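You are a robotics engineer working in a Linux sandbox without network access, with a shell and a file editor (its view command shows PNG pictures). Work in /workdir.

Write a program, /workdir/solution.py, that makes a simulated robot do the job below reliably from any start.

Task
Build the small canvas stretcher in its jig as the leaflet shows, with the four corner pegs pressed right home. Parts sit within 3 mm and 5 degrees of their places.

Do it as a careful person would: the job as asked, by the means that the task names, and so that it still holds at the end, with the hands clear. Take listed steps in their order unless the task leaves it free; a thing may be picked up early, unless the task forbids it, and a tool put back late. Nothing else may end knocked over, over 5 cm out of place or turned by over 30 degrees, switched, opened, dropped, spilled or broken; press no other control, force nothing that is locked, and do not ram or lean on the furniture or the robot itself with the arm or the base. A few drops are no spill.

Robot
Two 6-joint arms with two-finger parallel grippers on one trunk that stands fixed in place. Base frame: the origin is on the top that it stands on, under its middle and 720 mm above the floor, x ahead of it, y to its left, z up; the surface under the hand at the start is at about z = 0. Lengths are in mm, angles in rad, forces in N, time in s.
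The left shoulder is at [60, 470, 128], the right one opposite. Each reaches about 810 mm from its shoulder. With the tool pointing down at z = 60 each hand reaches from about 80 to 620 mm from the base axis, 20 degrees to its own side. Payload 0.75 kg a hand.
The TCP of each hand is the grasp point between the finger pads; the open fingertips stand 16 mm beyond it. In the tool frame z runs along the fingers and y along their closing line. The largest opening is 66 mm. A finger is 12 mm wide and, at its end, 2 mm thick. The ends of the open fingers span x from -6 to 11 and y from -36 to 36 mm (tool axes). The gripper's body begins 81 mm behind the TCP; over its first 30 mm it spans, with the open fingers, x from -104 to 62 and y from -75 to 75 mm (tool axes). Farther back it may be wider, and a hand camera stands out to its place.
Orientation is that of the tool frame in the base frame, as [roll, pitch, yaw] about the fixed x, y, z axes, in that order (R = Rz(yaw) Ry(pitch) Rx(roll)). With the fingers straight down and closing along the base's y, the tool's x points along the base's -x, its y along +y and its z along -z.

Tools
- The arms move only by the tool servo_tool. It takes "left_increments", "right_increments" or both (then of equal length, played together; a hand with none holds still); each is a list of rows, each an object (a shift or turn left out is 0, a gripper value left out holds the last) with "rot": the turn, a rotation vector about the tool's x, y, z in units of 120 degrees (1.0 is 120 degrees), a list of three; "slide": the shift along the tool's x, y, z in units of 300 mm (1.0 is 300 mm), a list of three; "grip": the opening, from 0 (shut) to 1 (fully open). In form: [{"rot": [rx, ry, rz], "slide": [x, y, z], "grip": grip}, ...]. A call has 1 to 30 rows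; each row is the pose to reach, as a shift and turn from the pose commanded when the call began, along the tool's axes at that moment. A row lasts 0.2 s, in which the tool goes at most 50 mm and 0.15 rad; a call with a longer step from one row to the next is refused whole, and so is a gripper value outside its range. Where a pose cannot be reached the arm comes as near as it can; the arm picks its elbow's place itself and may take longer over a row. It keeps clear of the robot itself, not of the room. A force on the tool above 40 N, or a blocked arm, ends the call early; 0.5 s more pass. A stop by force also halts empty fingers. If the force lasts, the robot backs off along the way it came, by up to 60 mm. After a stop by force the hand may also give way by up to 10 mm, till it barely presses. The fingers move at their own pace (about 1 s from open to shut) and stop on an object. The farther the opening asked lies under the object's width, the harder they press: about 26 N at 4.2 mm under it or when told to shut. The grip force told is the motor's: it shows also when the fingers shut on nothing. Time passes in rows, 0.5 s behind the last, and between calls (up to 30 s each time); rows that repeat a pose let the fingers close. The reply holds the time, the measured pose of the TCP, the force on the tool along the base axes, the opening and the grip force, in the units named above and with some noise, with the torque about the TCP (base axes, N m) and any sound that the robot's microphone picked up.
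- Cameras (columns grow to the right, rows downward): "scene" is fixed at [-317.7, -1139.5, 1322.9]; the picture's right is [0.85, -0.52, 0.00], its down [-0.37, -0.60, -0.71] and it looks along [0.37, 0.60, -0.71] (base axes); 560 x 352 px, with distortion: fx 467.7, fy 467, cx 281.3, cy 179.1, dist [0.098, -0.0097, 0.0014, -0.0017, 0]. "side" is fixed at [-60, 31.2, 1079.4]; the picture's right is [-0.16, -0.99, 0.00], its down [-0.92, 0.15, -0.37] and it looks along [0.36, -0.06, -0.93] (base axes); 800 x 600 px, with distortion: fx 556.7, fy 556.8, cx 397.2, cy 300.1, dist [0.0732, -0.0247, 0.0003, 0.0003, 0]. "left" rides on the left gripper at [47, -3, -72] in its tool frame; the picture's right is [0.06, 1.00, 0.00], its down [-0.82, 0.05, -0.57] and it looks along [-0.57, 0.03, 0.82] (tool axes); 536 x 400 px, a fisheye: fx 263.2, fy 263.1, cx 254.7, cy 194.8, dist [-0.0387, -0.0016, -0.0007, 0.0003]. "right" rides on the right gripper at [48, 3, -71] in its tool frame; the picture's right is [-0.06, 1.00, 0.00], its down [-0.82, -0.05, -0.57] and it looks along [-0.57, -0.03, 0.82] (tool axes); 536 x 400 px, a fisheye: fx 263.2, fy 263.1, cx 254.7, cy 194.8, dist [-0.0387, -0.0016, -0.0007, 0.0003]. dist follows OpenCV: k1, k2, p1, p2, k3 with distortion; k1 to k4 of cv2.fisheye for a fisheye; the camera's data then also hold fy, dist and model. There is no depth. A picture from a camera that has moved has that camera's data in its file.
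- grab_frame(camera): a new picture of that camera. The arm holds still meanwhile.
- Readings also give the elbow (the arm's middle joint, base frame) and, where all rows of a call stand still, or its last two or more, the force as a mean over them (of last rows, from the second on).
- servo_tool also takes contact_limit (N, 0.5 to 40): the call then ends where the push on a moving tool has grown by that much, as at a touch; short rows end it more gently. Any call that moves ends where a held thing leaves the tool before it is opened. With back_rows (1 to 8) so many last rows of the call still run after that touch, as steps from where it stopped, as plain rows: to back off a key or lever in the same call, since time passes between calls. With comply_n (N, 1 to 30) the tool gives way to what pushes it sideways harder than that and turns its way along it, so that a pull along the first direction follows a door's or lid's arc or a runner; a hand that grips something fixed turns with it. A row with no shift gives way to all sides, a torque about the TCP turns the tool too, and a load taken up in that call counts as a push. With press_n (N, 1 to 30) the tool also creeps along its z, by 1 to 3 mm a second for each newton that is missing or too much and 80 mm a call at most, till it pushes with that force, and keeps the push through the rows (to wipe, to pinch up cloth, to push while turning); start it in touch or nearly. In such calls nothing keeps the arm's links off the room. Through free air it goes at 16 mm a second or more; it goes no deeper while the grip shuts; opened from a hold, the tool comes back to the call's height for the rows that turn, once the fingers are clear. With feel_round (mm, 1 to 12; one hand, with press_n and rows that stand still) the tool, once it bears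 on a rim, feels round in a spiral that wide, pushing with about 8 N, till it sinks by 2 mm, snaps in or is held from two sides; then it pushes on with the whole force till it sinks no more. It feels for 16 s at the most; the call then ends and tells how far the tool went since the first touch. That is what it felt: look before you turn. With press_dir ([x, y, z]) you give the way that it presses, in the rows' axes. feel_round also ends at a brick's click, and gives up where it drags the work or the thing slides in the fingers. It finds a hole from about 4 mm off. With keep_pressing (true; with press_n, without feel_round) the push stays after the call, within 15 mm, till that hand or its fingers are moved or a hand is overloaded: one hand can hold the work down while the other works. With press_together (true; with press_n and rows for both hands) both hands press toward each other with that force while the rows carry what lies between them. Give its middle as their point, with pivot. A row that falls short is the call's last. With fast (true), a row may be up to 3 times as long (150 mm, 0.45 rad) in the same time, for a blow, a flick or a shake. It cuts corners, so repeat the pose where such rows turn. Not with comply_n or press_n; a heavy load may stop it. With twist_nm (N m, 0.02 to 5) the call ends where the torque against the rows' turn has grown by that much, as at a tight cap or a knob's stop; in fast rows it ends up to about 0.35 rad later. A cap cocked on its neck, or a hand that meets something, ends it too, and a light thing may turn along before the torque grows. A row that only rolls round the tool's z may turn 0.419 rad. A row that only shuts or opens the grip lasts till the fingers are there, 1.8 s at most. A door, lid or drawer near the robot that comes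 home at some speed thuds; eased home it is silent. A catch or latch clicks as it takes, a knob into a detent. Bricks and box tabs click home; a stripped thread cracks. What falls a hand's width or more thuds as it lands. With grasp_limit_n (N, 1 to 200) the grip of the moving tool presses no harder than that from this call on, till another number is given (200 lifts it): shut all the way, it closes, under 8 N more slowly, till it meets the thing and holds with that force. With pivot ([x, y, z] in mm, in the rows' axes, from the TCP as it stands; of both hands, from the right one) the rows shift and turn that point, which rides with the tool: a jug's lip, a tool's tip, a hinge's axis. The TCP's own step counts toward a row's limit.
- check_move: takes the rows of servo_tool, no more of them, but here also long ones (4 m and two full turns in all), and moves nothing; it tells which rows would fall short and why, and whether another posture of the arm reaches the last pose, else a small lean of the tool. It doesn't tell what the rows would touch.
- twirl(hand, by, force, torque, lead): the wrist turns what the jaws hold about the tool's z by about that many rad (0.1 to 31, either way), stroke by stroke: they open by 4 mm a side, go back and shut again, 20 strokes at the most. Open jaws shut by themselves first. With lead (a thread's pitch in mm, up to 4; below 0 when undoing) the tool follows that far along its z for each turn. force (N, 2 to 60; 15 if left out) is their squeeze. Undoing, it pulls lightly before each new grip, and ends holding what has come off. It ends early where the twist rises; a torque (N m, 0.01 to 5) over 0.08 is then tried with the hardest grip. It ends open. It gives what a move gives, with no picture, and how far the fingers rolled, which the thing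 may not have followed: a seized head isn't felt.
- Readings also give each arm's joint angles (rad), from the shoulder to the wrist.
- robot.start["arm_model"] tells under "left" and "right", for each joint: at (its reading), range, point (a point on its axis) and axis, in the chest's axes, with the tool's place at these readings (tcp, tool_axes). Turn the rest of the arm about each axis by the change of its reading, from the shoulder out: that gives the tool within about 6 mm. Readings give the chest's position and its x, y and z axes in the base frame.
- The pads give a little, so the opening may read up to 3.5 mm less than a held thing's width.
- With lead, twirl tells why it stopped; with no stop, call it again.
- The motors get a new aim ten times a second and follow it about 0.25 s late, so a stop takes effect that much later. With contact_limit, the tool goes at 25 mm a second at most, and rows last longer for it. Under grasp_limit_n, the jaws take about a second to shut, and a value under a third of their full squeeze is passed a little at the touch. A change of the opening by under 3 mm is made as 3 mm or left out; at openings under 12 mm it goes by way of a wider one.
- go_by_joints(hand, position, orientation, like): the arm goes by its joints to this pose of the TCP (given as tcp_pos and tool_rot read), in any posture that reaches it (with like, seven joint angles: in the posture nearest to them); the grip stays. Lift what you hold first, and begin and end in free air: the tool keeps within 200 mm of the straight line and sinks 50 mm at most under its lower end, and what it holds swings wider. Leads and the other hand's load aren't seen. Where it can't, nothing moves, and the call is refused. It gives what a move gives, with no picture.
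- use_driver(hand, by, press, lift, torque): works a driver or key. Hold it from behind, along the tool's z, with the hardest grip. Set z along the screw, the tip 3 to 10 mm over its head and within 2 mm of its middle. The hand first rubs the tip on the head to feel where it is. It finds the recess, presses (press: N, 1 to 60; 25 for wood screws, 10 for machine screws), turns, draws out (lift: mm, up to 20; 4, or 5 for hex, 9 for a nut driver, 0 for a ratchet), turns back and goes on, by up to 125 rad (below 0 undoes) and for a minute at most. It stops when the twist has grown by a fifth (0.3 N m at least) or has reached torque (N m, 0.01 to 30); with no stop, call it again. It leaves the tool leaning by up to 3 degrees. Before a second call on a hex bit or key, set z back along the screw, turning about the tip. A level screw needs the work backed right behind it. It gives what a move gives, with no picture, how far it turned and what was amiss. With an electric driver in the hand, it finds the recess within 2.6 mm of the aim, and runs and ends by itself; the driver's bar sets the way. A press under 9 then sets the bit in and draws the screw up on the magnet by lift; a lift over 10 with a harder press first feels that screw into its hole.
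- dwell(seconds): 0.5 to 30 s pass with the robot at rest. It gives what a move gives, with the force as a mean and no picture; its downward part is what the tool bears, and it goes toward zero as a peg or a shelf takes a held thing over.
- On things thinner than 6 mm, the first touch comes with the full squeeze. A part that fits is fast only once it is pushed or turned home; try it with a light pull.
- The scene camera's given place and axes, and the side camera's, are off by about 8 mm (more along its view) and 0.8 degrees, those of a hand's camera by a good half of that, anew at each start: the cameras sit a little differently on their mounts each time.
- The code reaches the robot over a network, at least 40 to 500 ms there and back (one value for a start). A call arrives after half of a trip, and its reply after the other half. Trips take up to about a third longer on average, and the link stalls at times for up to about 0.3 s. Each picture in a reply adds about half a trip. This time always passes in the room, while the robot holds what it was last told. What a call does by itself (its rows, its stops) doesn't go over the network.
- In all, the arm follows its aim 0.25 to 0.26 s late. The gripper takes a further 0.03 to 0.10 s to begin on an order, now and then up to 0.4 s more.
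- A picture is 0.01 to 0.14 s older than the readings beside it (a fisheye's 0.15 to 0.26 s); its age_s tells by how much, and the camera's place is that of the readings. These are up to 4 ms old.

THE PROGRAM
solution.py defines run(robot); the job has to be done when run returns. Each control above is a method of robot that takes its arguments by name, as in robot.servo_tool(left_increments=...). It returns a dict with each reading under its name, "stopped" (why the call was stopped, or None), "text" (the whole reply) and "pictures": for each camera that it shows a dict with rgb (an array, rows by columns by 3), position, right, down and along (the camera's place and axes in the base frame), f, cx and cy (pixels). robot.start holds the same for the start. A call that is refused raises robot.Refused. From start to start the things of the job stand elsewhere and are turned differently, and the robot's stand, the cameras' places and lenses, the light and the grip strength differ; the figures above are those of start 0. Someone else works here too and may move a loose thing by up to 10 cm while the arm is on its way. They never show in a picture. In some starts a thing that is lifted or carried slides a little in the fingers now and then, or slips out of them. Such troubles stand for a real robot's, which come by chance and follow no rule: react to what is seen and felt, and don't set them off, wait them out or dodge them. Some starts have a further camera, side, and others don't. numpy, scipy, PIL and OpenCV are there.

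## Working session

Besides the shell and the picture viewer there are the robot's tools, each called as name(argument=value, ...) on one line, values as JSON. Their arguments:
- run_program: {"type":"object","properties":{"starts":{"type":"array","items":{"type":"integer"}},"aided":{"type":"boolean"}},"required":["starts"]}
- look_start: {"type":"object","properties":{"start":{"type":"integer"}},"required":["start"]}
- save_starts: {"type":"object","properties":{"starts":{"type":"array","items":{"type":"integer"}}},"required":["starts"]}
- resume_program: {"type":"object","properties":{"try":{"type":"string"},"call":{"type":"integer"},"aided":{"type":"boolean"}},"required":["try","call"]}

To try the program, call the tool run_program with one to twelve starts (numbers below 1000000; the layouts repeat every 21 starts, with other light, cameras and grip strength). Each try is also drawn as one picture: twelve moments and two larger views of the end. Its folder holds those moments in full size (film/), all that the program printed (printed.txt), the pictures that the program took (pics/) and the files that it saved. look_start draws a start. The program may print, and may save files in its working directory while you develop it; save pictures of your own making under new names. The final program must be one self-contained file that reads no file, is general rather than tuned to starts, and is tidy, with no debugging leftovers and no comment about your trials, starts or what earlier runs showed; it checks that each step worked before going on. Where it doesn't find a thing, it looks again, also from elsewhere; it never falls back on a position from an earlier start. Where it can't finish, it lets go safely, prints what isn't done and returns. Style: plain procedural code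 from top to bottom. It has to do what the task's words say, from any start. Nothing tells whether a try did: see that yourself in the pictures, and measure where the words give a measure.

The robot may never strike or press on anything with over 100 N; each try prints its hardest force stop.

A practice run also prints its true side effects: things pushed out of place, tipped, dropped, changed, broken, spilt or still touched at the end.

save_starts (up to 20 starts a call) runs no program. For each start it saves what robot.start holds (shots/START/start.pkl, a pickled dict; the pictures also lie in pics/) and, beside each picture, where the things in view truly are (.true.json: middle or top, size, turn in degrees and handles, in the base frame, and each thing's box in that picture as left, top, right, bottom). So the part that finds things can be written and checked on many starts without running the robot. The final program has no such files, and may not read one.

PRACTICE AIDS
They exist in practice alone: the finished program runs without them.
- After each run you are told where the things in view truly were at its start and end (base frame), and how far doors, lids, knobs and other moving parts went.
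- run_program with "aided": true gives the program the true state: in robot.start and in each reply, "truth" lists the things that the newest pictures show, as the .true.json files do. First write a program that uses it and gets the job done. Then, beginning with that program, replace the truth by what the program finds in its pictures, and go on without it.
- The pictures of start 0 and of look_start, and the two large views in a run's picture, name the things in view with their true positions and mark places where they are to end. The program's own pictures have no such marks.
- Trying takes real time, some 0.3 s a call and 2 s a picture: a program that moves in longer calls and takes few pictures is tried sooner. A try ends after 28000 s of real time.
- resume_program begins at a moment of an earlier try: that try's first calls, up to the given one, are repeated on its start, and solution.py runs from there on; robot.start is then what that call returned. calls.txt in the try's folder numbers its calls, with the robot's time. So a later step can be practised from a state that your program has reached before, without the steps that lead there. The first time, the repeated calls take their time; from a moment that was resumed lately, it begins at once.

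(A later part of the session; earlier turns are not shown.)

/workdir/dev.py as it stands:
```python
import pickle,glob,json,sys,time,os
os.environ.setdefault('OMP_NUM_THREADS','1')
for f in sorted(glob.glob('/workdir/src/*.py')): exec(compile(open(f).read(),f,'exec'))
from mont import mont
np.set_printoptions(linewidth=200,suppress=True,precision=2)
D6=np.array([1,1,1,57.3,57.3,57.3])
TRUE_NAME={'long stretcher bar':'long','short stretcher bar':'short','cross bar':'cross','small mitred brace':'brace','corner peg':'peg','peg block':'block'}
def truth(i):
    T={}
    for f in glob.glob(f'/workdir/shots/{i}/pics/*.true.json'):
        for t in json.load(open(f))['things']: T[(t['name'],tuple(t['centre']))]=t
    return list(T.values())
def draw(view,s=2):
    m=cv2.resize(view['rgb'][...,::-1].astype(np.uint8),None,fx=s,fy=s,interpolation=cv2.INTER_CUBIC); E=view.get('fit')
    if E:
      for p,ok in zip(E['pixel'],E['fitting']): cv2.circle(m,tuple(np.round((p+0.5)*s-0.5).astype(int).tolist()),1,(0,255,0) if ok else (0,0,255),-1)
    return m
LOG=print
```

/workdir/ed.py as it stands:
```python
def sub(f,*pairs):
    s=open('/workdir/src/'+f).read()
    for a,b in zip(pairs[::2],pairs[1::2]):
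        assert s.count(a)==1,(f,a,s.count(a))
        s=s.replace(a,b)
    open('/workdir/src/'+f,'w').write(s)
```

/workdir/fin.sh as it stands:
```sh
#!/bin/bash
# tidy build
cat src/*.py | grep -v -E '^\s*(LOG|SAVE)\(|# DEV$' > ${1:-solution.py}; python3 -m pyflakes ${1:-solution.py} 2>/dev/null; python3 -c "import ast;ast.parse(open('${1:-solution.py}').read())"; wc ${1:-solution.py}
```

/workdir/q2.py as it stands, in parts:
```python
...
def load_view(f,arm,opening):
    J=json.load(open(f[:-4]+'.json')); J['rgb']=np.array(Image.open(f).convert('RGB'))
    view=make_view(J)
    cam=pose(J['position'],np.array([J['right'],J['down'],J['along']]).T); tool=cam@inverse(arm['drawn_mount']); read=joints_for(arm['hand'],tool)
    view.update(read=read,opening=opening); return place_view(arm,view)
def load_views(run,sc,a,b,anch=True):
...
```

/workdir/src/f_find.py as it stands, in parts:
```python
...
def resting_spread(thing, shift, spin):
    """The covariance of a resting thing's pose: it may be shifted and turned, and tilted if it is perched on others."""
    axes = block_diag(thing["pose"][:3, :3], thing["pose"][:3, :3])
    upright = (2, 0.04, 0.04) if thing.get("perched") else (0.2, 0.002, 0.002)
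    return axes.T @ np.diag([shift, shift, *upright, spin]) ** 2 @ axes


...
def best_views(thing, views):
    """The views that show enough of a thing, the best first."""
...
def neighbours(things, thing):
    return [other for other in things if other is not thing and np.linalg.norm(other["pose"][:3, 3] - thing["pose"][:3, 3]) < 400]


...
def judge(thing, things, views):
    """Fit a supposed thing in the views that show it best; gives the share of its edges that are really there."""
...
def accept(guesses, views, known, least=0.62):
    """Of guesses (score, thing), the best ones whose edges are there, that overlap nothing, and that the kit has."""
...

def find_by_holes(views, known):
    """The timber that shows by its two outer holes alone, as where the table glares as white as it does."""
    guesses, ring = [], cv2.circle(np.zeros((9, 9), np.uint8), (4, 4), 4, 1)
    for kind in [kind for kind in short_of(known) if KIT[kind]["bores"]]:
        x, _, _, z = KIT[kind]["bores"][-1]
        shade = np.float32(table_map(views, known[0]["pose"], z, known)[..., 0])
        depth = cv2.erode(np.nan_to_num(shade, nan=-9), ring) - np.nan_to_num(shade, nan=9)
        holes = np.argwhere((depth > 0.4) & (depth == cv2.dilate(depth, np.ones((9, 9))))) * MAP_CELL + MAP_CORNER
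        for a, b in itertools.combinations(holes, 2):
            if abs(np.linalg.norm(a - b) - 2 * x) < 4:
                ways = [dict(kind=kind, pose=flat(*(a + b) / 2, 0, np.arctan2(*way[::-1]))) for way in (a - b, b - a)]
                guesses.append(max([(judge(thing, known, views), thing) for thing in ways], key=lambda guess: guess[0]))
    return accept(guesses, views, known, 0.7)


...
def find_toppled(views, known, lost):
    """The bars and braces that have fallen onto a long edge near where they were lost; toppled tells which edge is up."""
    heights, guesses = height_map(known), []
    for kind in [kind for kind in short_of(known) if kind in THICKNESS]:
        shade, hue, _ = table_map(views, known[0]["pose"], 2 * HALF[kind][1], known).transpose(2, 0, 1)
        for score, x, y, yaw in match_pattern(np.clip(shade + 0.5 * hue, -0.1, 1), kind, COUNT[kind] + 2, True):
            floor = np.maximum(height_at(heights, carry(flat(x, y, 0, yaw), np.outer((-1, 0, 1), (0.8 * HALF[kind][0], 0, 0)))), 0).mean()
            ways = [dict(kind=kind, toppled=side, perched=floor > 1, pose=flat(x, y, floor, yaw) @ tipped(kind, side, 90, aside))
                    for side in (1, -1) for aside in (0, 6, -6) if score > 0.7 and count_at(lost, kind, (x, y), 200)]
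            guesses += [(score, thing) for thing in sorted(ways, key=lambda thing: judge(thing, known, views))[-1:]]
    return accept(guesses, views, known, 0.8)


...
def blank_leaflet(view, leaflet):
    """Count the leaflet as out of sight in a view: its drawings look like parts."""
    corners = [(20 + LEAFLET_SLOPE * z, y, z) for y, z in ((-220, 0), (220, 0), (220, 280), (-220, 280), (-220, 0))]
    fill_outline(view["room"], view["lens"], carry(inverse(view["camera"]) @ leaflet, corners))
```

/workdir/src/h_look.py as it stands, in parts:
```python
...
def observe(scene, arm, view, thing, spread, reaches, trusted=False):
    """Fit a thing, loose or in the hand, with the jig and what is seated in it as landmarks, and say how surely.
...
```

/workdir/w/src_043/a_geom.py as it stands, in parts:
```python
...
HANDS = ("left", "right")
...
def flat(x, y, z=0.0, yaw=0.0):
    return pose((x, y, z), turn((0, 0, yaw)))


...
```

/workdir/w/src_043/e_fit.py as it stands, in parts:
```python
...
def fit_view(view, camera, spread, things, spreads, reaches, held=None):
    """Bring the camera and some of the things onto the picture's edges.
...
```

```bash
cd /workdir && cat src/i_pick.py src/j_seat.py; cat r4.py
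```

```text
# ---------------------------------------------------------------- taking a part and setting it down

def radius_of(arm):
    return np.linalg.norm(tool_now(arm)[:2, 3] - SHOULDER[arm["hand"]][:2])


def dip(robot, arm, depth):
    """Lower the tool by the shoulder alone: friction holds the other joints just as they are."""
    aims = np.tile(arm["aim"], (int(depth / 2) + 4, 1))
    aims[:, 1] = resting_aim(arm)[1] + DRAG[1] + np.minimum(np.arange(len(aims)) * 2, depth) / radius_of(arm)
    play(robot, arm, aims)


def load_miss(arm, goal):
    """How far the load is from a goal: its shift and turn along the base's axes."""
    T = tool_now(arm) @ arm["grip"]
    return np.r_[T[:3, 3] - goal[:3, 3], turn_of(T[:3, :3] @ goal[:3, :3].T)]


def way_out(scene, arm, T):
    """The least level shift of the tool that takes its load from under the rim of the arm's base."""
    axis, load = SHOULDER[arm["hand"]][:2], dict(kind=arm["load"]["kind"], pose=T @ arm["grip"])
    cloud = obstacles(scene, arm["load"])
    cloud = cloud[np.linalg.norm(cloud[:, :2] - axis, axis=1) > 110]
    for length, heading in itertools.product(range(0, 70, 8), np.arange(24) * np.pi / 12):
        shift = about_z(heading) @ (length, 0, 0)
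        if (np.linalg.norm((hull_points(load) + shift)[:, :2] - axis, axis=1).min() > 130
                and (not length or clearance(pose(shift) @ T, arm["opening"], cloud, load_of(arm)) > 3)):
            return shift
    return np.zeros(3)


def pick(robot, scene, move):
    """From over a part: look at it, come near and look again, take it and lift it."""
    thing, arm = move["thing"], move["arm"]
    relative = inverse(thing["pose"]) @ move["pick"]
    look_at_resting(robot, scene, arm, thing, 4)
    for _ in range(2):
        near = raised(thing["pose"] @ relative, 24)
        go_straight(robot, arm, near, 0.4, move["opening"])
        settle(robot, arm, near, 2)
        look_at_resting(robot, scene, arm, thing, 2, True)
        target = thing["pose"] @ relative
        LOG("near", tool_now(arm)[:3, 3] - target[:3, 3])
        if np.linalg.norm(tool_now(arm)[:2, 3] - target[:2, 3]) < 3:
            break
    go_straight(robot, arm, target, 0.2)
    LOG("at grasp", tool_now(arm)[:3, 3] - target[:3, 3], FORCE(arm))
    depth = tool_now(arm)[2, 3] - target[2, 3] + 1.5 * is_lying(thing)  # round a lying peg the fingertips rest on the table
    if depth > 0.8:
        dip(robot, arm, depth)
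    if tool_now(arm)[2, 3] > target[2, 3] + 4:
        raise Setback(f"the fingers do not get down round the {NAME[thing['kind']]}")
    arm.update(width=move["width"], mishaps=0)
    set_fingers(robot, arm, 0)
    LOG("closed", tool_now(arm)[:3, 3] - target[:3, 3], FORCE(arm), arm["opening"])
    check_hold(arm)
    arm["grip"] = arm["taken"] = grip_after(thing, tool_now(arm), move["width"])
    arm["load"] = thing
    shift = way_out(scene, arm, raised(target, 8))
    if shift.any():
        LOG("WAY OUT", shift)
        go_straight(robot, arm, raised(target, 8), 0.1)
        target = pose(shift) @ target
        go_straight(robot, arm, raised(target, 8), 0.15)
    go_straight(robot, arm, raised(target, 25), 0.15)
    go_straight(robot, arm, above(scene, arm, target, 95))
    LOG("lifted", FORCE(arm), arm["opening"])
    look_at_load(robot, scene, arm)


def carry_over(robot, scene, arm, goal, entry):
    """Carry the load to high over its goal, and see that it can still be put there; gives the opening for letting go."""
    travel(robot, scene, arm, above(scene, arm, goal @ inverse(arm["grip"]), entry + 60))
    look_at_load(robot, scene, arm)
    put, cloud = goal @ inverse(arm["grip"]), obstacles(scene, arm["load"])
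    if clearance(put, arm["width"] + 2, cloud) < 0 or strain(arm, put) == np.inf:
        raise Setback(f"the {NAME[arm['load']['kind']]} has shifted too far in the fingers")
    return (opening_for(put, arm["width"], cloud) or [arm["width"] + 5])[0]


def let_go(robot, scene, arm, opening):
    """Stop pushing, open the fingers and draw the hand up clear."""
    play(robot, arm, [resting_aim(arm)] * 2)
    set_fingers(robot, arm, opening)
    thing, arm["load"] = arm["load"], None
    if thing.get("toppled"):  # it leans on the lower finger till that is drawn back
        thing.update(pose=once_let_go(thing, thing["pose"]), toppled=0)
        go_straight(robot, arm, tool_now(arm) @ pose((0, 0, -22)), 0.2)
    start = tool_now(arm)
    go_straight(robot, arm, raised(start, 25), 0.2)
    go_straight(robot, arm, raised(start, HOVER))
    set_fingers(robot, arm, widest(scene, tool_now(arm), opening))


def touch_down(robot, arm, goal):
    """Lower the load until what is under it holds the hand up."""
    for _ in range(8):
        height = load_miss(arm, goal)[2]
        depth = np.clip(height + 4, 4, 14)
        dip(robot, arm, depth)
        LOG("set down", load_miss(arm, goal) * D6, FORCE(arm))
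        if load_miss(arm, goal)[2] > height - depth + 2.5:
            break


def set_down(robot, scene, arm, goal):
    """Rest the load at a stopover."""
    thing = arm["load"]
    leaving = carry_over(robot, scene, arm, goal, 10)
    for height in (25, 9):
        go_straight(robot, arm, raised(goal, height) @ inverse(arm["grip"]), 0.3)
        settle(robot, arm, raised(goal, height) @ inverse(arm["grip"]))
        look_at_load(robot, scene, arm)
    touch_down(robot, arm, goal)
    thing.update(pose=pose(load_miss(arm, goal)[:3] * (1, 1, 0)) @ goal, perched=False)
    let_go(robot, scene, arm, leaving)
    look_at_resting(robot, scene, arm, thing, 3)


def lay_aside(robot, scene, arm):
    """Put the load on a free spot of the table by feel alone."""
    thing = arm["load"]
    cloud = obstacles(scene, thing)
    plan = planner_for(thing, [arm], cloud)
    spots = [T for lying in (True, False) for _, T in stopovers(scene, thing, cloud, lying)]
    move = next(filter(None, (plan([T], 63 * DEG) for T in spots)), None)
    goal = move["goal"] if move else tool_now(arm) @ arm["grip"]
    if move:
        travel(robot, scene, arm, above(scene, arm, move["put"], 70))
        go_straight(robot, arm, raised(move["put"], 25), 0.2)
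    touch_down(robot, arm, goal if move else raised(goal, -goal[2, 3]))
    thing["pose"] = tool_now(arm) @ arm["grip"]
    forget(scene, thing)
    let_go(robot, scene, arm, arm["width"] + 12)


# ---------------------------------------------------------------- seating a part

# How high over its seat a part first meets what guides it, and how far from its middle.
ENTRY = dict(long=17.5, short=17.5, cross=18, peg=18, brace=16)
SPAN = dict(long=100, short=80, cross=80, peg=0, brace=42)
BEARERS = dict(peg=("short",), brace=("long", "short"))
# Where a part that does not sink is tried next: millimetres along the camera's heading, which a picture tells least well.
SEEK = (0, 1.5, -1.5, 3, -3)
# A wiggle of all joints but the shoulder, row by row, in dead bands.
WIGGLE = DEAD_BAND * np.sin(np.arange(22)[:, None] * (1.1, 0, 1.1, 1.1, 1.1, 1.7) + np.pi / 2 * np.array((0, 0, 1, 0, 1, 0)))


def as_seen(scene, kind, place):
    """A peg's or a brace's place, moved along with the bars under it as the last picture showed them."""
    spot = place[:3, 3]
    shifts = [carry(bar["seen"] @ inverse(bar["pose"]), spot) - spot for bar in scene["things"]
              if bar["kind"] in BEARERS.get(kind, ()) and bar.get("seated") and distance_to(bar, spot) < 20]
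    return pose(np.mean(shifts, 0)) @ place if shifts else place


def line_up(robot, scene, arm, place):
    """Hold the load just over its seat, so that a dip of the shoulder takes it in; gives the seat as it was seen."""
    kind = arm["load"]["kind"]
    for step in range(10):
        goal = as_seen(scene, kind, place)
        entering = raised(goal, ENTRY[kind]) @ inverse(arm["grip"])
        mouth = pose((*goal[:2, 3], 46 if kind == "brace" else 30))
        miss = step_of(inverse(mouth) @ tool_now(arm) @ inverse(entering) @ mouth)
        slopes = joint_slopes(arm["hand"], joints_now(arm), inverse(entering) @ mouth)
        after_dip = np.eye(6) - np.outer(slopes[:, 1] / slopes[2, 1], np.eye(6)[2])
        left = after_dip @ miss
        aside = np.linalg.norm(left[[0, 1, 5]] * (1, 1, SPAN[kind]))
        LOG("line up", step, left * D6, "height", miss[2], "goal", goal[:3, 3] - place[:3, 3])
        if aside > 3.5 or np.linalg.norm(left[3:5]) > 1.3 * DEG or not 1 < miss[2] < 30:
            q = joints_for(arm["hand"], entering) - np.eye(6)[1] * (9 if 1 < miss[2] < 30 else 18) / radius_of(arm)
            go_straight(robot, arm, tool_pose(arm["hand"], q), 0.3)
            settle(robot, arm, tool_pose(arm["hand"], q))
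        elif miss[2] > 13:
            dip(robot, arm, miss[2] - 7)
        elif aside > (0.65 if kind in ("peg", "brace") else 0.9) + 0.07 * step and step < 8:
            trim = np.linalg.solve((after_dip @ slopes)[[0, 1, 5], 3:], -0.8 * left[[0, 1, 5]])
            shake(robot, arm, arm["aim"] + np.r_[0, 0, 0, trim], DEAD_BAND * (0, 0, 0, 1, 1, 1))
        else:
            return goal
        look_at_load(robot, scene, arm)
    raise Setback(f"the {NAME[kind]} could not be lined up")


def work_in(robot, arm, goal):
    """Dip the load into its guides, then wiggle it down to its seat; where it stays up, ease off and try beside that."""
    kind = arm["load"]["kind"]
    dip(robot, arm, load_miss(arm, goal)[2] - ENTRY[kind] + 5 + 6 * (kind == "peg"))
    LOG("poke", load_miss(arm, goal) * D6, FORCE(arm))
    heading, shift, before, stalls = unit(tool_now(arm)[:3, 0] * (1, 1, 0)), np.zeros(3), np.inf, 0
    while (miss := load_miss(arm, goal))[2] > 1.2:
        stalled, before = miss[2] > before - 1.5, min(before, miss[2])
        if stalled and stalls == len(SEEK):
            break
        if stalled:
            shift, stalls = SEEK[stalls] * heading + 0.5 * (shift - miss[:3]) * (1, 1, 0), stalls + 1
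        q = joints_for(arm["hand"], pose(shift) @ raised(goal, max(miss[2] - 5, 0)) @ inverse(arm["grip"]))
        pushing = aim_for(arm, q) + lead_for(arm, q, 2.5) + 0.6 * DEAD_BAND * np.eye(6)[1]
        easing = pushing - stalled * np.eye(6)[1] * (2 * DEAD_BAND[1] + 5 / radius_of(arm))
        play(robot, arm, [*(np.linspace(easing, pushing, len(WIGGLE)) + (1.25 + 0.3 * stalled) * WIGGLE), pushing, pushing])
        LOG("wiggle", stalls, load_miss(arm, goal) * D6, FORCE(arm))


def put_in(robot, scene, arm, place):
    """Put the load into its place in the jig and let go of it."""
    thing = arm["load"]
    kind = thing["kind"]
    for _ in range(3):
        leaving = carry_over(robot, scene, arm, place, ENTRY[kind])
        goal = line_up(robot, scene, arm, place)
        work_in(robot, arm, raised(goal, 6 * (kind == "peg")))
        if kind == "peg" and load_miss(arm, goal)[2] < 10:
            thing["pose"] = raised(place, max(load_miss(arm, goal)[2], 5))
        else:
            look_at_load(robot, scene, arm)
        LOG("in?", step_of(inverse(place) @ thing["pose"]) * D6)
        if lies_in(thing, place):
            let_go(robot, scene, arm, leaving)
            return
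        go_straight(robot, arm, raised(tool_now(arm), 45), 0.2)
    raise Setback(f"the {NAME[kind]} does not go in")


def look_at_seat(robot, scene, arm, thing, place):
    """Whether a part that is no longer held is seen in its place."""
    spread = np.diag([0.8, 0.8, 1.2, 0.06, 0.06, 0.01] if thing["kind"] == "peg" else [2, 2, 2, 0.02, 0.02, 0.02]) ** 2
    sure = observe(scene, arm, take_view(robot, arm), thing, spread, (10, 7, 5, 3, 2))
    LOG("seated?", step_of(inverse(place) @ thing["pose"]) * D6)
    return sure >= SURE and lies_in(thing, place)


def press_home(robot, arm, peg, place):
    """Press a peg down with the shut fingertips, rocking it if it is cocked in its hole, and note how far it went."""
    top, T = carry(peg["pose"], (0, 0, 18 * np.sign(peg["pose"][2, 2]))), tool_now(arm)
    T[:3, 3] += np.r_[top[:2], place[2, 3] + 18] - carry(T, (2.5 - np.clip(20 * T[2, 0], -4, 4), 0, 16))
    proud = top[2] - place[2, 3] - 18
    go_straight(robot, arm, raised(T, proud + 9), 0.3, 0)
    settle(robot, arm, raised(T, proud + 9), 1.5)
    dip(robot, arm, tool_now(arm)[2, 3] - T[2, 3] - proud + 3)
    LOG("touch", tool_now(arm)[:3, 3] - T[:3, 3], FORCE(arm))
    q = joints_for(arm["hand"], T)
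    pushing, rocking, resting = (aim_for(arm, q) + lead_for(arm, q, force) for force in (26, 15, 4))
    play(robot, arm, [*np.linspace(arm["aim"], pushing, 14), pushing, pushing, pushing])
    if tool_now(arm)[2, 3] > T[2, 3] + 2.5:
        LOG("rock", tool_now(arm)[:3, 3] - T[:3, 3], FORCE(arm))
        play(robot, arm, [*np.linspace(pushing, resting, 5), *(np.linspace(resting, rocking, len(WIGGLE)) + 2 * WIGGLE)])
        LOG("rocked", tool_now(arm)[:3, 3] - T[:3, 3], FORCE(arm))
        play(robot, arm, [*(np.linspace(rocking, pushing, len(WIGGLE)) + np.linspace(2, 0, len(WIGGLE))[:, None] * WIGGLE), pushing, pushing])
    peg["pose"] = raised(place, max(tool_now(arm)[2, 3] - T[2, 3], 0))
    LOG("press", tool_now(arm)[:3, 3] - T[:3, 3], FORCE(arm))
    play(robot, arm, np.linspace(arm["aim"], resting, 5))
    go_straight(robot, arm, raised(T, proud + 10), 0.2)
    go_straight(robot, arm, raised(T, 32), 0.3)
    set_fingers(robot, arm, FULL_OPENING)


def make_sure(robot, scene, arm, thing, place):
    """See that a part has stayed in its place. Press a peg home, and once more unless it was heard to snap in."""
    seated = look_at_seat(robot, scene, arm, thing, place)
    for _ in range(2 * (thing["kind"] == "peg")):
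        press_home(robot, arm, thing, place)
        seated = look_at_seat(robot, scene, arm, thing, place) and thing["pose"][2, 3] < place[2, 3] + 2
        if seated and arm["snapped"]:
            break
    if not seated:
        forget(scene, thing)
        raise Setback(f"the {NAME[thing['kind']]} did not stay in its seat")
    thing.update(pose=place, seen=place, seated=True, perched=False)
from q2 import *
import re
for run in sorted(glob.glob('runs/04[02]_*')+glob.glob('runs/038_*')):
    run=run[5:]
    for l in open(f'runs/{run}/log.txt'):
        if 'SETBACK' in l and 'not seen in the fingers' in l:
            n=int(l.split()[0]); _,s=pickle.load(open(f'runs/{run}/s{n}.pkl','rb'))
            arm=[a for a in s['arms'] if a['load']][0]
            calls=[int(l.split()[0]) for l in open(f'runs/{run}/calls.txt') if 'grab_frame' in l]
            fs=[f for f in sorted(glob.glob(f'runs/{run}/pics/*.png'),key=lambda f:int(os.path.basename(f).split('_')[0])) if '/000_' not in f]
            f=[f for c,f in zip(calls,fs) if c<=n][-1]
            v=load_view(f,arm,arm['opening']); print(run,n,end=' ')
            print('   ->',observe(s,arm,v,arm['load'],grip_spread(arm,arm['grip']),(8,5,3,2)))
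```

```bash
cd /workdir && cat > r7.py <<'E'
from q2 import *
import copy, multiprocessing as mp
dev.LOG=lambda *a,view=None: None
def one(d):
    run=os.path.basename(d); out=[]
    pks=sorted(int(os.path.basename(f)[1:-4]) for f in glob.glob(d+'/s*.pkl'))
    calls=[int(l.split()[0]) for l in open(f'{d}/calls.txt') if 'grab_frame' in l]
    fs=[f for f in sorted(glob.glob(f'{d}/pics/*.png'),key=lambda f:int(os.path.basename(f).split('_')[0])) if '/000_' not in f]
    for l in open(d+'/log.txt'):
        if ' MOVE brace' not in l: continue
        n=int(l.split()[0]); hand=l.split()[4]; xy=np.array([float(x) for x in l.split('[')[1].split(']')[0].split()])
        if xy[2]>20: continue
        _,s=pickle.load(open(f'{d}/s{max(p for p in pks if p<=n)}.pkl','rb'))
        arm=s['arms'][HANDS.index(hand)]
        r=[]
        for flip in (0,1):
            s2=copy.deepcopy(s); a=s2['arms'][HANDS.index(hand)]
            t=min([t for t in s2['things'] if t['kind']=='brace'],key=lambda t:np.linalg.norm(t['pose'][:3,3]-xy))
            t['pose']=t['pose']@flat(0,0,0,np.pi*flip)
            for f,doubt,op in zip([f for c,f in zip(calls,fs) if c>n][:2],(4,2),(66,45)):
                v=load_view(f,a,op)
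                r.append(observe(s2,a,v,t,resting_spread(t,doubt,0.01*doubt),(14,10,6,3,2),doubt==2))
        out.append('%.2f/%.2f vs %.2f/%.2f'%tuple(r))
    return run+'  '+' | '.join(out)
ds=sorted(d for p in sys.argv[1:] for d in glob.glob('runs/'+p))
with mp.Pool(2) as P:
    for r in P.imap(one,ds): print(r,flush=True)
E
timeout 570 python3 r7.py '043_*' '042_*'
```

```text
042_start105  1.00/0.99 vs 0.73/0.82 | 1.00/0.99 vs 0.82/0.85 | 1.00/0.99 vs 0.94/0.98 | 1.00/1.00 vs 0.70/0.68 | 1.00/0.99 vs 0.82/0.82
042_start106  1.00/0.99 vs 0.81/0.86 | 1.00/0.99 vs 0.73/0.75 | 1.00/0.98 vs 0.59/0.79 | 1.00/1.00 vs 0.71/0.70 | 1.00/0.99 vs 0.77/0.73
042_start107  1.00/1.00 vs 0.79/0.86 | 1.00/0.99 vs 0.89/0.89 | 1.00/1.00 vs 0.65/0.70 | 0.99/1.00 vs 0.68/0.61 | 1.00/0.99 vs 0.84/0.80
042_start108  1.00/0.99 vs 0.82/0.83 | 1.00/0.99 vs 0.79/0.83 | 1.00/1.00 vs 0.74/0.74 | 1.00/0.99 vs 0.77/0.83
042_start109  1.00/0.97 vs 0.76/0.79 | 1.00/0.99 vs 0.97/0.98 | 1.00/0.98 vs 0.79/0.86 | 1.00/0.99 vs 0.80/0.86 | 1.00/0.99 vs 0.99/0.99
042_start110  1.00/1.00 vs 0.99/0.99 | 1.00/1.00 vs 0.98/0.96 | 1.00/1.00 vs 0.92/0.90 | 1.00/1.00 vs 0.84/0.85 | 1.00/0.99 vs 0.98/0.99 | 1.00/0.99 vs 0.98/0.86 | 1.00/0.99 vs 0.81/0.83
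042_start111  1.00/1.00 vs 0.70/0.75 | 0.13/0.02 vs 0.17/0.03 | 1.00/0.99 vs 0.77/0.78 | 0.99/1.00 vs 0.83/0.72 | 1.00/0.99 vs 0.78/0.79
042_start112  1.00/0.99 vs 0.76/0.83 | 1.00/0.99 vs 0.75/0.83 | 1.00/1.00 vs 0.64/0.72 | 1.00/1.00 vs 0.71/0.77
042_start113  1.00/0.99 vs 0.78/0.82 | 1.00/0.99 vs 0.75/0.82 | 1.00/0.99 vs 0.71/0.81 | 1.00/0.99 vs 0.84/0.86 | 1.00/0.99 vs 0.79/0.72
042_start114  1.00/0.99 vs 0.75/0.82 | 1.00/1.00 vs 0.66/0.73 | 1.00/0.99 vs 0.75/0.86 | 1.00/0.99 vs 0.80/0.78
042_start115  1.00/0.99 vs 0.73/0.78 | 1.00/0.99 vs 0.78/0.86 | 1.00/1.00 vs 0.65/0.69 | 1.00/0.99 vs 0.84/0.82 | 1.00/0.99 vs 0.86/0.87
042_start116  1.00/0.99 vs 0.76/0.81 | 1.00/1.00 vs 0.73/0.72 | 1.00/0.99 vs 0.68/0.77 | 1.00/0.99 vs 0.94/0.99 | 1.00/0.99 vs 0.87/0.86
043_start117  1.00/0.99 vs 0.80/0.87 | 1.00/0.99 vs 0.81/0.86 | 1.00/0.99 vs 0.88/0.88 | 1.00/0.99 vs 0.83/0.84 | 0.99/0.99 vs 0.82/0.86
043_start118  1.00/0.99 vs 0.79/0.84 | 1.00/0.99 vs 0.78/0.80 | 1.00/1.00 vs 0.67/0.72 | 1.00/1.00 vs 0.70/0.51 | 0.99/1.00 vs 0.66/0.72
043_start119  1.00/0.98 vs 0.86/0.75 | 1.00/0.99 vs 0.79/0.83 | 1.00/0.97 vs 0.70/0.63 | 1.00/0.99 vs 0.79/0.70
043_start120  1.00/0.99 vs 0.71/0.73 | 1.00/1.00 vs 0.73/0.76 | 1.00/1.00 vs 0.68/0.74 | 1.00/1.00 vs 0.71/0.76
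043_start121  0.99/0.99 vs 0.80/0.81 | 1.00/0.99 vs 0.82/0.82 | 1.00/1.00 vs 0.76/0.78 | 1.00/0.99 vs 0.88/0.87 | 1.00/0.99 vs 0.85/0.96
043_start122  1.00/0.95 vs 0.73/0.72 | 1.00/0.99 vs 0.85/0.86 | 1.00/0.99 vs 0.84/0.85 | 0.99/0.99 vs 0.76/0.57 | 1.00/0.99 vs 0.88/0.89
043_start123  1.00/0.99 vs 0.84/0.84 | 1.00/0.99 vs 0.95/0.98 | 0.99/0.98 vs 0.67/0.73 | 1.00/0.99 vs 0.89/0.90 | 0.99/0.99 vs 0.99/0.99
043_start124  1.00/1.00 vs 0.71/0.73 | 1.00/1.00 vs 0.80/0.80 | 1.00/1.00 vs 0.67/0.78 | 1.00/1.00 vs 0.67/0.62 | 1.00/0.99 vs 0.84/0.91
043_start125  1.00/0.99 vs 0.81/0.81 | 1.00/0.99 vs 0.88/0.91 | 1.00/1.00 vs 0.73/0.80 | 1.00/0.99 vs 0.86/0.74 | 1.00/1.00 vs 0.83/0.87
043_start126  0.11/0.15 vs 0.11/0.17 | 1.00/0.99 vs 0.78/0.81 | 1.00/0.99 vs 0.85/0.86 | 1.00/0.99 vs 0.66/0.82 | 1.00/1.00 vs 0.75/0.82 | 1.00/0.99 vs 0.87/0.88
043_start127  1.00/0.99 vs 0.83/0.86 | 1.00/0.99 vs 0.82/0.81 | 1.00/0.99 vs 0.68/0.74 | 1.00/0.99 vs 0.78/0.84
043_start128  1.00/1.00 vs 0.80/0.77 | 1.00/0.98 vs 0.81/0.76 | 1.00/0.99 vs 0.76/0.83 | 1.00/1.00 vs 0.76/0.58 | 1.00/0.99 vs 0.72/0.84
```

```bash
cd /workdir && cat > r8.py <<'E'
from q2 import *
import multiprocessing as mp
dev.LOG=lambda *a,view=None: None
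def sup(thing,others,views):
    r=[fit_view(view, view["camera"], view["spread"], [thing] + others, {0: resting_spread(thing, 3, 0.08)}, (4, 3, 2))[2][0] for view in views]
    return np.array([(c*s,c*(1-s)) for c,s,_ in r]).sum(0)
def one(d):
    run=os.path.basename(d)
    try:
        pk=min(int(os.path.basename(f)[1:-4]) for f in glob.glob(d+'/s*.pkl'))
        _,s=pickle.load(open(f'{d}/s{pk}.pkl','rb'))
        V=load_views(run,s,0,min(pk,80),anch=False)
    except Exception as e: return run+' skip '+str(e)[:40]
    V=[v for v in V if v['camera'][2,3]>250]
    for v in V: blank_leaflet(v,s['leaflet'])
    B=[t for t in s['things'] if t['kind']=='brace']
    if len(B)<4: B+=[t for t in find_by_holes(V,s['things']) if t['kind']=='brace']
    out=[]
    for b in B:
        vs=best_views(b,V)[:3]; o=neighbours(s['things'],b)
        r=[sup(dict(b,pose=b['pose']@flat(0,0,0,y)),o,vs) for y in (0,np.pi)]
        out.append('%d-%d/%d-%d%s'%(*r[0],*r[1],' !!' if r[0][0]-r[0][1]<r[1][0]-r[1][1]+25 else ''))
    return run+'  '+' | '.join(out)
ds=sorted(d for p in sys.argv[1:] for d in glob.glob('runs/'+p))
with mp.Pool(2) as P:
    for r in P.imap(one,ds): print(r,flush=True)
E
timeout 570 python3 r8.py '043_*' '042_*' '040_*' '038_*'
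```

```text
038_start67  274-0/208-64 | 275-1/199-72 | 250-0/190-37 | 284-0/259-57
038_start68  190-0/141-33 | 164-2/132-41 | 191-1/150-62 | 216-6/196-70
038_start69  282-2/208-87 | 188-6/144-61 | 328-0/243-72 | 210-2/156-49
038_start70  342-0/274-63 | 272-2/209-60 | 206-3/132-46 | 307-0/244-88
038_start71  178-0/137-44 | 268-0/194-59 | 199-5/149-53 | 200-10/147-39
038_start72  223-33/157-77 | 241-28/192-100 | 149-13/107-33 | 230-36/159-76
038_start73  234-27/187-108 | 215-0/164-56 | 232-27/178-95 | 204-0/146-58
038_start74  262-0/194-79 | 221-3/163-53 | 236-0/203-61 | 338-3/250-91
038_start75  311-0/236-72 | 155-0/116-26 | 196-0/155-49 | 263-0/211-64
038_start76  293-2/214-51 | 257-32/168-102 | 248-0/188-63 | 210-0/152-41
038_start77  212-3/157-47 | 226-0/164-55 | 243-3/186-43 | 316-29/225-113
038_start79  331-3/258-79 | 264-28/192-92 | 299-2/212-37 | 224-2/159-59
040_start100  301-2/221-50 | 287-42/216-99 | 271-0/198-58 | 213-22/149-68
040_start101  210-1/157-76 | 184-0/153-70 | 261-30/187-116 | 343-44/239-120
040_start102  340-2/243-64 | 332-0/266-92 | 210-13/140-44 | 274-0/184-65
040_start103  179-4/123-52 | 230-2/153-54 | 337-1/252-70 | 262-15/199-85
040_start104  227-3/197-53 | 330-1/235-64 | 208-0/151-39 | 200-5/152-30
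040_start83  341-0/234-67 | 213-2/155-36 | 247-8/202-60 | 182-2/132-38
040_start93  151-6/119-30 | 245-15/178-62 | 222-16/150-45 | 267-0/217-64
040_start94  242-22/196-101 | 195-0/153-58 | 278-2/205-65 | 224-5/147-75
040_start95  231-0/163-68 | 323-0/250-76 | 226-0/148-52 | 304-5/234-91
040_start96  289-4/202-56 | 158-0/120-23 | 269-0/197-71 | 221-2/157-54
040_start97  238-4/128-32 | 254-0/196-52 | 292-3/218-49 | 255-3/207-27
040_start98  226-3/182-52 | 181-1/143-51 | 181-1/147-41 | 216-2/142-74
042_start105  213-2/153-67 | 235-0/163-67 | 263-0/183-74 | 316-0/238-68
042_start106  238-1/197-59 | 149-0/117-46 | 311-9/238-81 | 313-35/250-110
042_start107  215-3/144-40 | 183-3/126-34 | 213-0/155-54 | 197-3/142-41
042_start108  237-0/193-60 | 309-0/221-75 | 198-3/168-65 | 294-18/253-112
042_start109  281-0/221-72 | 274-0/199-56 | 277-0/207-86 | 252-4/211-31
042_start110  174-23/133-33 | 151-14/124-26 | 227-22/178-42 | 134-6/128-32
042_start111  307-0/223-74 | 218-33/169-118 | 195-4/136-76 | 218-1/161-41
042_start112  345-0/271-66 | 200-2/158-50 | 204-1/132-58 | 299-5/252-75
042_start113  311-0/260-89 | 229-0/169-51 | 212-5/158-37 | 209-9/161-75
042_start114  270-15/212-56 | 86-0/56-18 | 250-3/214-75 | 246-8/174-52
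042_start115  256-6/215-87 | 243-0/173-50 | 238-0/185-75 | 239-36/172-95
042_start116  219-1/159-67 | 256-0/174-58 | 307-28/229-117 | 331-0/256-85
043_start117  155-0/118-26 | 374-2/275-51 | 261-0/195-56 | 226-5/156-50
043_start118  240-0/189-77 | 248-49/171-150 | 256-3/180-52 | 267-18/221-57
043_start119  205-3/154-49 | 242-3/189-56 | 203-5/148-66 | 263-33/185-132
043_start120  207-2/148-53 | 321-0/263-90 | 279-0/219-70 | 243-33/190-114
043_start121  256-0/190-43 | 240-33/165-78 | 289-2/210-39 | 220-3/157-39
043_start122  221-3/178-57 | 192-2/150-73 | 297-4/234-113 | 379-2/288-73
043_start123  335-10/246-69 | 326-16/233-40 | 238-18/164-56 | 171-13/138-37
043_start124  224-0/158-63 | 291-0/211-65 | 167-0/108-24 | 228-0/169-67
043_start125  244-1/196-63 | 340-0/246-77 | 220-1/165-52 | 192-7/145-38
043_start126  252-0/192-82 | 259-0/186-70 | 207-0/151-60 | 231-0/160-54
043_start127  241-1/209-41 | 299-12/221-49 | 148-1/118-29 | 303-64/217-141
043_start128  197-0/144-63 | 201-6/149-47 | 176-0/146-42 | 218-0/159-43
```

```bash
cd /workdir && PYTHONPATH=. python3 - <<'E'
from ed import sub
sub('f_find.py', '''def find_by_holes(views, known):''', '''def support(thing, things, views):
    """How many more of a supposed thing's edge points are there in these views than are not."""
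    things, spreads = [thing] + neighbours(things, thing), {0: resting_spread(thing, 3, 0.08)}
    fits = [fit_view(view, view["camera"], view["spread"], things, spreads, (4, 3, 2))[2][0] for view in views]
    return sum(count * (2 * share - 1) for count, share, _ in fits)


def find_by_holes(views, known):''',
'''                guesses.append(max([(judge(thing, known, views), thing) for thing in ways], key=lambda guess: guess[0]))''',
'''                showing = best_views(ways[0], views)[:3]
                guesses.append(max([(support(thing, known, showing), thing) for thing in ways], key=lambda guess: guess[0]))''')
E
timeout 575 python3 r6.py '038_start79' '042_start110' '043_start123' '036_*'
```

```text
036_start58 16 26s bl lo sh lo br br br sh br | extra []
036_start59 15 26s lo lo bl sh br sh br br br | extra []
036_start60 16 22s lo sh bl sh br lo br br br | extra []
036_start61 16 23s lo bl sh sh br lo br br br | extra []
036_start62 16 24s lo sh sh bl lo br br br br | extra []
036_start63 16 23s sh!(287,164,1|145,-2) sh lo bl br br br br | extra []
036_start64 16 25s lo sh bl lo br sh br br br | extra []
036_start65 15 26s lo lo bl sh sh br br br br | extra []
036_start66 16 26s bl lo lo sh br sh br br br | extra []
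036_start78 16 25s lo sh bl lo sh br br br br | extra []
036_start86 15 25s bl lo lo sh sh br br br br | extra []
036_start99 15 25s lo sh bl sh lo br br br br | extra []
038_start79 16 24s lo bl sh lo sh br br br br | extra []
042_start110 18 29s lo sh lo sh bl br br br br!(84,-231,-109|108,-67) | extra [('brace', array([  84., -232.]))]
043_start123 18 27s lo lo bl sh sh br br br br!(80,-215,-75|201,-34) | extra [('brace', array([  81., -216.]))]
```

```bash
cd /workdir && PYTHONPATH=. python3 - <<'E'
from ed import sub
sub('f_find.py', 'return accept(guesses, views, known, 0.7)', 'return accept(guesses, views, known, 0.8)')
E
timeout 575 python3 r6.py '036_start63' '042_start110' '043_start123' '042_start105'; sed -n 490,512p runs/043_start123/log.txt | cut -c1-200; grep -n -B12 -A6 "SETBACK" runs/043_start127/log.txt | cut -c1-200; grep -n -B12 -A6 "too far" runs/043_start125/log.txt | cut -c1-200
```

```text
036_start63 16 25s sh!(287,164,1|145,-2) sh lo bl br br br br | extra []
042_start105 16 28s sh sh lo bl lo br br br br | extra []
042_start110 18 32s lo sh lo sh bl br br br br!(84,-231,-109|108,-67) | extra [('brace', array([  84., -232.]))]
043_start123 18 31s lo lo bl sh sh br br br br!(80,-215,-75|201,-34) | extra [('brace', array([  81., -216.]))]
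910 1823 MOVE brace right [ 598.56 -390.27   -0.07] [260.59 103.78  30.  ] True 19 20 1.66
914 1837 SAG right [0.08 0.5  1.42 0.21 0.93 2.55] [ 0.12 19.13 11.47 -2.9   6.42  3.09] 2.26
915 1837 observe brace br:163/0.99/0.98 cam [ 0.08 -0.17 -0.08  0.05 -0.02  0.04] thing [-2.49  0.98  0.   -0.   -0.    0.28] #145
917 1843 SAG right [0.08 0.53 1.48 0.22 0.84 2.51] [ 0.95 20.02 11.2  -2.64 -0.66  8.56] 0.66
918 1843 observe brace br:165/0.99/0.98 cam [-0.03 -0.18  0.09  0.01 -0.01  0.  ] thing [-0.58  0.17  0.   -0.   -0.   -0.02] #146
918 1843 near [ 1.04  0.18 24.12]
919 1846 at grasp [-2.27  0.31  0.54] [-4.7 -0.4 -0.3]
920 1847 closed [-0.76  0.41  1.22] [-2.1  0.2  0.9] 22.80
922 1852 lifted [ 1.6 -0.4 -0.8] 22.80
923 1852 observe brace br:137/0.98/0.93 cam [0. 0. 0. 0. 0. 0.] thing [ 0.32  0.06  0.76  0.03 -0.1  -0.16] #147
931 1852 SETBACK no clear way for the right arm
936 1886 CHECK right hand would fall short: row 11, 12, 13, 14 (row 11: joint 6 at its end (1 is at the shoulder); short by 8.0 mm and 0.681 rad;
937 1886 MOVE brace right [ 595.54 -392.13   76.45] [ 60.   157.85   0.  ] False 19 20 3.00
941 1900 observe brace br:70/0.81/0.60 ji:101/1.00/1.00 lo:68/0.94/1.00 cam [ 0.26 -0.05  1.42 -0.03 -0.24 -0.01] thing [-0.06  0.22 -0.18  0.38 -0.22 -0.25] #148
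943 1907 SAG right [1.48 0.94 0.71 0.28 1.27 2.21] [-0.55 27.74 16.01 -2.18 -0.82 -0.01] 3.98
944 1907 observe brace br:116/0.99/1.00 ji:35/0.80/1.00 cam [-0.25 -0.26  0.71 -0.06 -0.04 -0.08] thing [ 0.32  0.24  0.39  0.16  0.09 -0.06] #149
946 1912 SAG right [1.48 0.95 0.75 0.29 1.22 2.19] [ 0.96 17.59 18.59 -1.76  2.15 -0.96] 3.58
947 1912 observe brace br:106/1.00/1.00 ji:22/0.68/1.00 cam [ 1.27  1.69 -1.89 -0.03  0.48 -0.09] thing [-1.05 -2.13  3.43 -0.31 -0.44  0.05] #150
948 1916 set down [ 1.6  -0.29  3.65 -0.04  0.23  0.18] [-0.9 -9.6  1.2]
949 1918 set down [2.14 0.42 3.15 0.04 0.15 0.26] [-0.2 -8.5  5.4]
955 1927 observe brace br:165/0.99/1.00 ji:175/0.88/0.54 lo:130/0.98/1.00 cam [ 0.13  0.64  1.15 -0.07 -0.48 -0.04] thing [ 2.38  0.59 -0.02 -0.    0.    0.57] #151
959 1934 MOVE brace left [ 60.04 159.54  -0.02] [260.59 103.78  30.  ] True 0 0 0.46
962 1942 SAG left [-1.56 -0.01  2.13  0.    1.03 -0.79] [-1.41  7.18 10.76  1.89  1.03 -3.39] 1.57
426-643 1362 MOVE brace right [ 623.79 -311.57   -0.04] [ 60.   161.77   0.  ] False 30 30 4.93
427-647 1382 SAG right [0.1  0.56 1.37 0.5  0.92 2.02] [-1.28 21.43  8.72 -1.17  5.47  1.29] 0.72
428-648 1382 observe brace br:166/1.00/1.00 cam [-0.07 -0.21 -1.38  0.15  0.04  0.04] thing [ 1.35  0.12 -0.01  0.    0.    0.19] #138
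429-650 1387 SAG right [0.1  0.6  1.41 0.54 0.85 1.96] [ 0.82 24.01 15.02  1.12  0.87 -0.32] 3.57
430-651 1391 SAG right [0.1  0.6  1.41 0.54 0.85 1.96] [-1.77 22.24 15.42 -2.02  0.85 -0.97] 1.84
431-652 1391 observe brace br:133/1.00/1.00 cam [-0.2  -0.14 -1.11  0.1   0.01  0.01] thing [-0.15  0.48 -0.01  0.    0.    0.1 ] #139
432-652 1391 near [-1.32 -1.32 22.79]
433-653 1394 at grasp [ 2.28 -0.48  2.43] [ 1.6  0.3 -0.9]
434-655 1397 closed [ 0.81  0.38 -0.41] [-0.2  0.1  1.3] 22.90
435-657 1402 lifted [ 1.8 -0.5 -0.9] 22.90
436-658 1402 observe brace br:92/0.89/0.84 cam [0. 0. 0. 0. 0. 0.] thing [-0.52 -0.08  0.72  0.1  -0.45 -0.07] #140
437-662 1423 observe brace br:95/0.86/0.81 ji:69/0.86/1.00 lo:26/1.00/1.00 cam [-0.48 -0.58  1.92 -0.07 -0.25 -0.06] thing [-0.02 -0.93 -3.54 -0.17 -4.16 -0.19] #141
438:662 1423 SETBACK the brace has shifted too far in the fingers
439-667 1430 MOVE brace right [ 59.52 159.37 139.28] [308.82   1.46  30.  ] False 30 34 3.79
440-671 1444 observe brace br:86/0.87/0.79 ji:154/0.73/0.88 br:83/0.99/1.00 sh:75/0.97/1.00 br:31/0.97/1.00 sh:179/0.98/0.93 lo:98/0.89/1.00 lo:28/0.89/0.83 cam [ 0.25 -0.53  0.35  0.1   0.06  0.13] t
441-673 1451 SAG right [ 1.35  0.53  1.44 -0.64  1.11 -1.53] [-0.31 20.4  16.29  5.89 -4.56  0.88] 2.72
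442-674 1451 observe brace br:83/0.94/0.86 ji:49/0.73/0.83 sh:86/0.98/1.00 br:44/0.86/1.00 sh:155/0.98/0.90 lo:22/1.00/1.00 cam [ 0.46 -1.25  0.23  0.16  0.01  0.35] thing [-2.04  0.85 -1.71  0.17 -3.
443-676 1458 SAG right [ 1.36  0.56  1.46 -0.66  1.07 -1.49] [ 0.37 24.33 10.35  9.26  2.72 -0.92] 1.96
444-677 1458 observe brace br:89/0.99/1.00 ji:31/0.90/1.00 sh:66/0.98/1.00 sh:117/0.97/0.91 cr:40/0.97/1.00 cam [ 0.38 -1.09  0.51  0.13 -0.09  0.36] thing [-1.59  0.55 -2.24  0.16 -4.09 -0.41] #144
332-553 1035 SAG right [ 0.41  0.02  2.28 -0.39  0.54  0.85] [-1.82 16.95  8.8   2.32  4.61  1.18] 2.39
333-554 1038 SAG right [ 0.41  0.02  2.28 -0.39  0.54  0.85] [ 1.4  15.69 10.91  1.81 -6.32  0.54] 1.90
334-555 1038 observe peg pe:60/0.70/0.77 bl:160/0.96/1.00 br:36/1.00/1.00 cam [-0.03 -0.31 -0.21  0.11  0.04 -0.19] thing [ 0.01 -0.19 -0.45  0.72 -0.    0.  ] #103
335-555 1038 match 1.0 1.00 [ 0.   -0.49  0.07  3.    0.   -0.  ]
336-555 1038 near [-0.31  1.45 23.85]
337-556 1040 at grasp [ 0.24 -0.45  0.45] [-0.2 -0.2  0. ]
338-558 1043 closed [ 1.23 -0.26 -0.06] [-2.2 -1.   6.5] 35.00
339-560 1048 lifted [-1.6 -0.5 -0.2] 35.00
340-561 1048 observe peg pe:43/1.00/1.00 cam [ 0.2  -0.02 -0.17  0.01  0.07 -0.  ] thing [-0.13  0.03  0.32 -0.43  0.36  0.01] #104
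341-564 1053 observe peg pe:43/0.49/1.00 cam [0. 0. 0. 0. 0. 0.] thing [-0.07 -0.14 -0.   -0.21  0.21  0.  ] #105
342-564 1053 LOAD SEARCH 0.62 0.75 [ 1.37  1.74  0.   -0.11  0.17 26.  ]
343-564 1053 observe peg pe:42/0.95/1.00 cam [0. 0. 0. 0. 0. 0.] thing [-0.06  0.25  0.   -0.07  0.17 -0.  ] #106
344:564 1053 SETBACK the corner peg has shifted too far in the fingers
345-569 1061 MOVE peg right [ 420.93 -477.31  146.16] [ 540.   -479.56    5.  ] False 22 48 5.43
346-572 1068 observe peg pe:42/0.50/1.00 cam [0. 0. 0. 0. 0. 0.] thing [-1.07 -0.78 -0.    0.03 -0.1   0.  ] #107
347-572 1068 LOAD SEARCH 0.63 0.63 [-1.07 -0.78 -0.    0.03 -0.1   0.  ]
348-572 1068 observe peg pe:42/0.50/1.00 cam [0. 0. 0. 0. 0. 0.] thing [-0.01 -0.02 -0.    0.02 -0.07  0.  ] #108
349-574 1075 SAG right [ 0.3   0.71  1.35 -0.79  1.46  2.14] [ 2.38 19.94 13.31  4.51 -0.95  1.11] 1.84
350-575 1075 observe peg pe:42/1.00/1.00 cam [0. 0. 0. 0. 0. 0.] thing [-0.01 -0.02 -0.   -0.03  0.07  0.  ] #109
```

```bash
cd /workdir && rm -rf w/src_044 && cp -r src w/src_044 && ./fin.sh && cp solution.py w/final_044.py && grep -n -E "LOG|SAVE|DEV|FORCE\(|LEAN\(|D6|traceback|open\(|pickle|truth" solution.py; python3 - <<'E'
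import ast,re,builtins
src=open('/workdir/solution.py').read()
t=ast.parse(src)
top=[]
for n in t.body:
    if isinstance(n,(ast.FunctionDef,ast.ClassDef)): top.append(n.name)
    elif isinstance(n,ast.Assign):
        for x in n.targets:
            top+= [e.id for e in ast.walk(x) if isinstance(e,ast.Name)]
    elif isinstance(n,(ast.Import,ast.ImportFrom)): top+=[(a.asname or a.name) for a in n.names]
loads={n.id for n in ast.walk(t) if isinstance(n,ast.Name) and isinstance(n.ctx,ast.Load)}
stores={n.id for n in ast.walk(t) if isinstance(n,ast.Name) and isinstance(n.ctx,ast.Store)}|{a.arg for n in ast.walk(t) if isinstance(n,ast.arguments) for a in n.args+n.kwonlyargs+[x for x in (n.vararg,n.kwarg) if x]}|{n.name for n in ast.walk(t) if isinstance(n,(ast.FunctionDef,ast.ExceptHandler)) and n.name}
print('unused',[n for n in top if n not in loads])
print('undefined',[n for n in loads if n not in top and n not in stores and not hasattr(builtins,n)])
for f in ast.walk(t):
    if isinstance(f,ast.FunctionDef):
        L={n.id for n in ast.walk(f) if isinstance(n,ast.Name) and isinstance(n.ctx,ast.Load)}
        S={n.id for n in ast.walk(f) if isinstance(n,ast.Name) and isinstance(n.ctx,ast.Store)}|{a.arg for a in f.args.args}
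        if S-L-{'_'}: print(f.name,S-L-{'_'})
print('dups',[n for n in set(top) if top.count(n)>1])
print(max(map(len,src.splitlines())))
E
```

```text
  2058  14491 109430 solution.py
unused ['run']
undefined []
dups []
146
```

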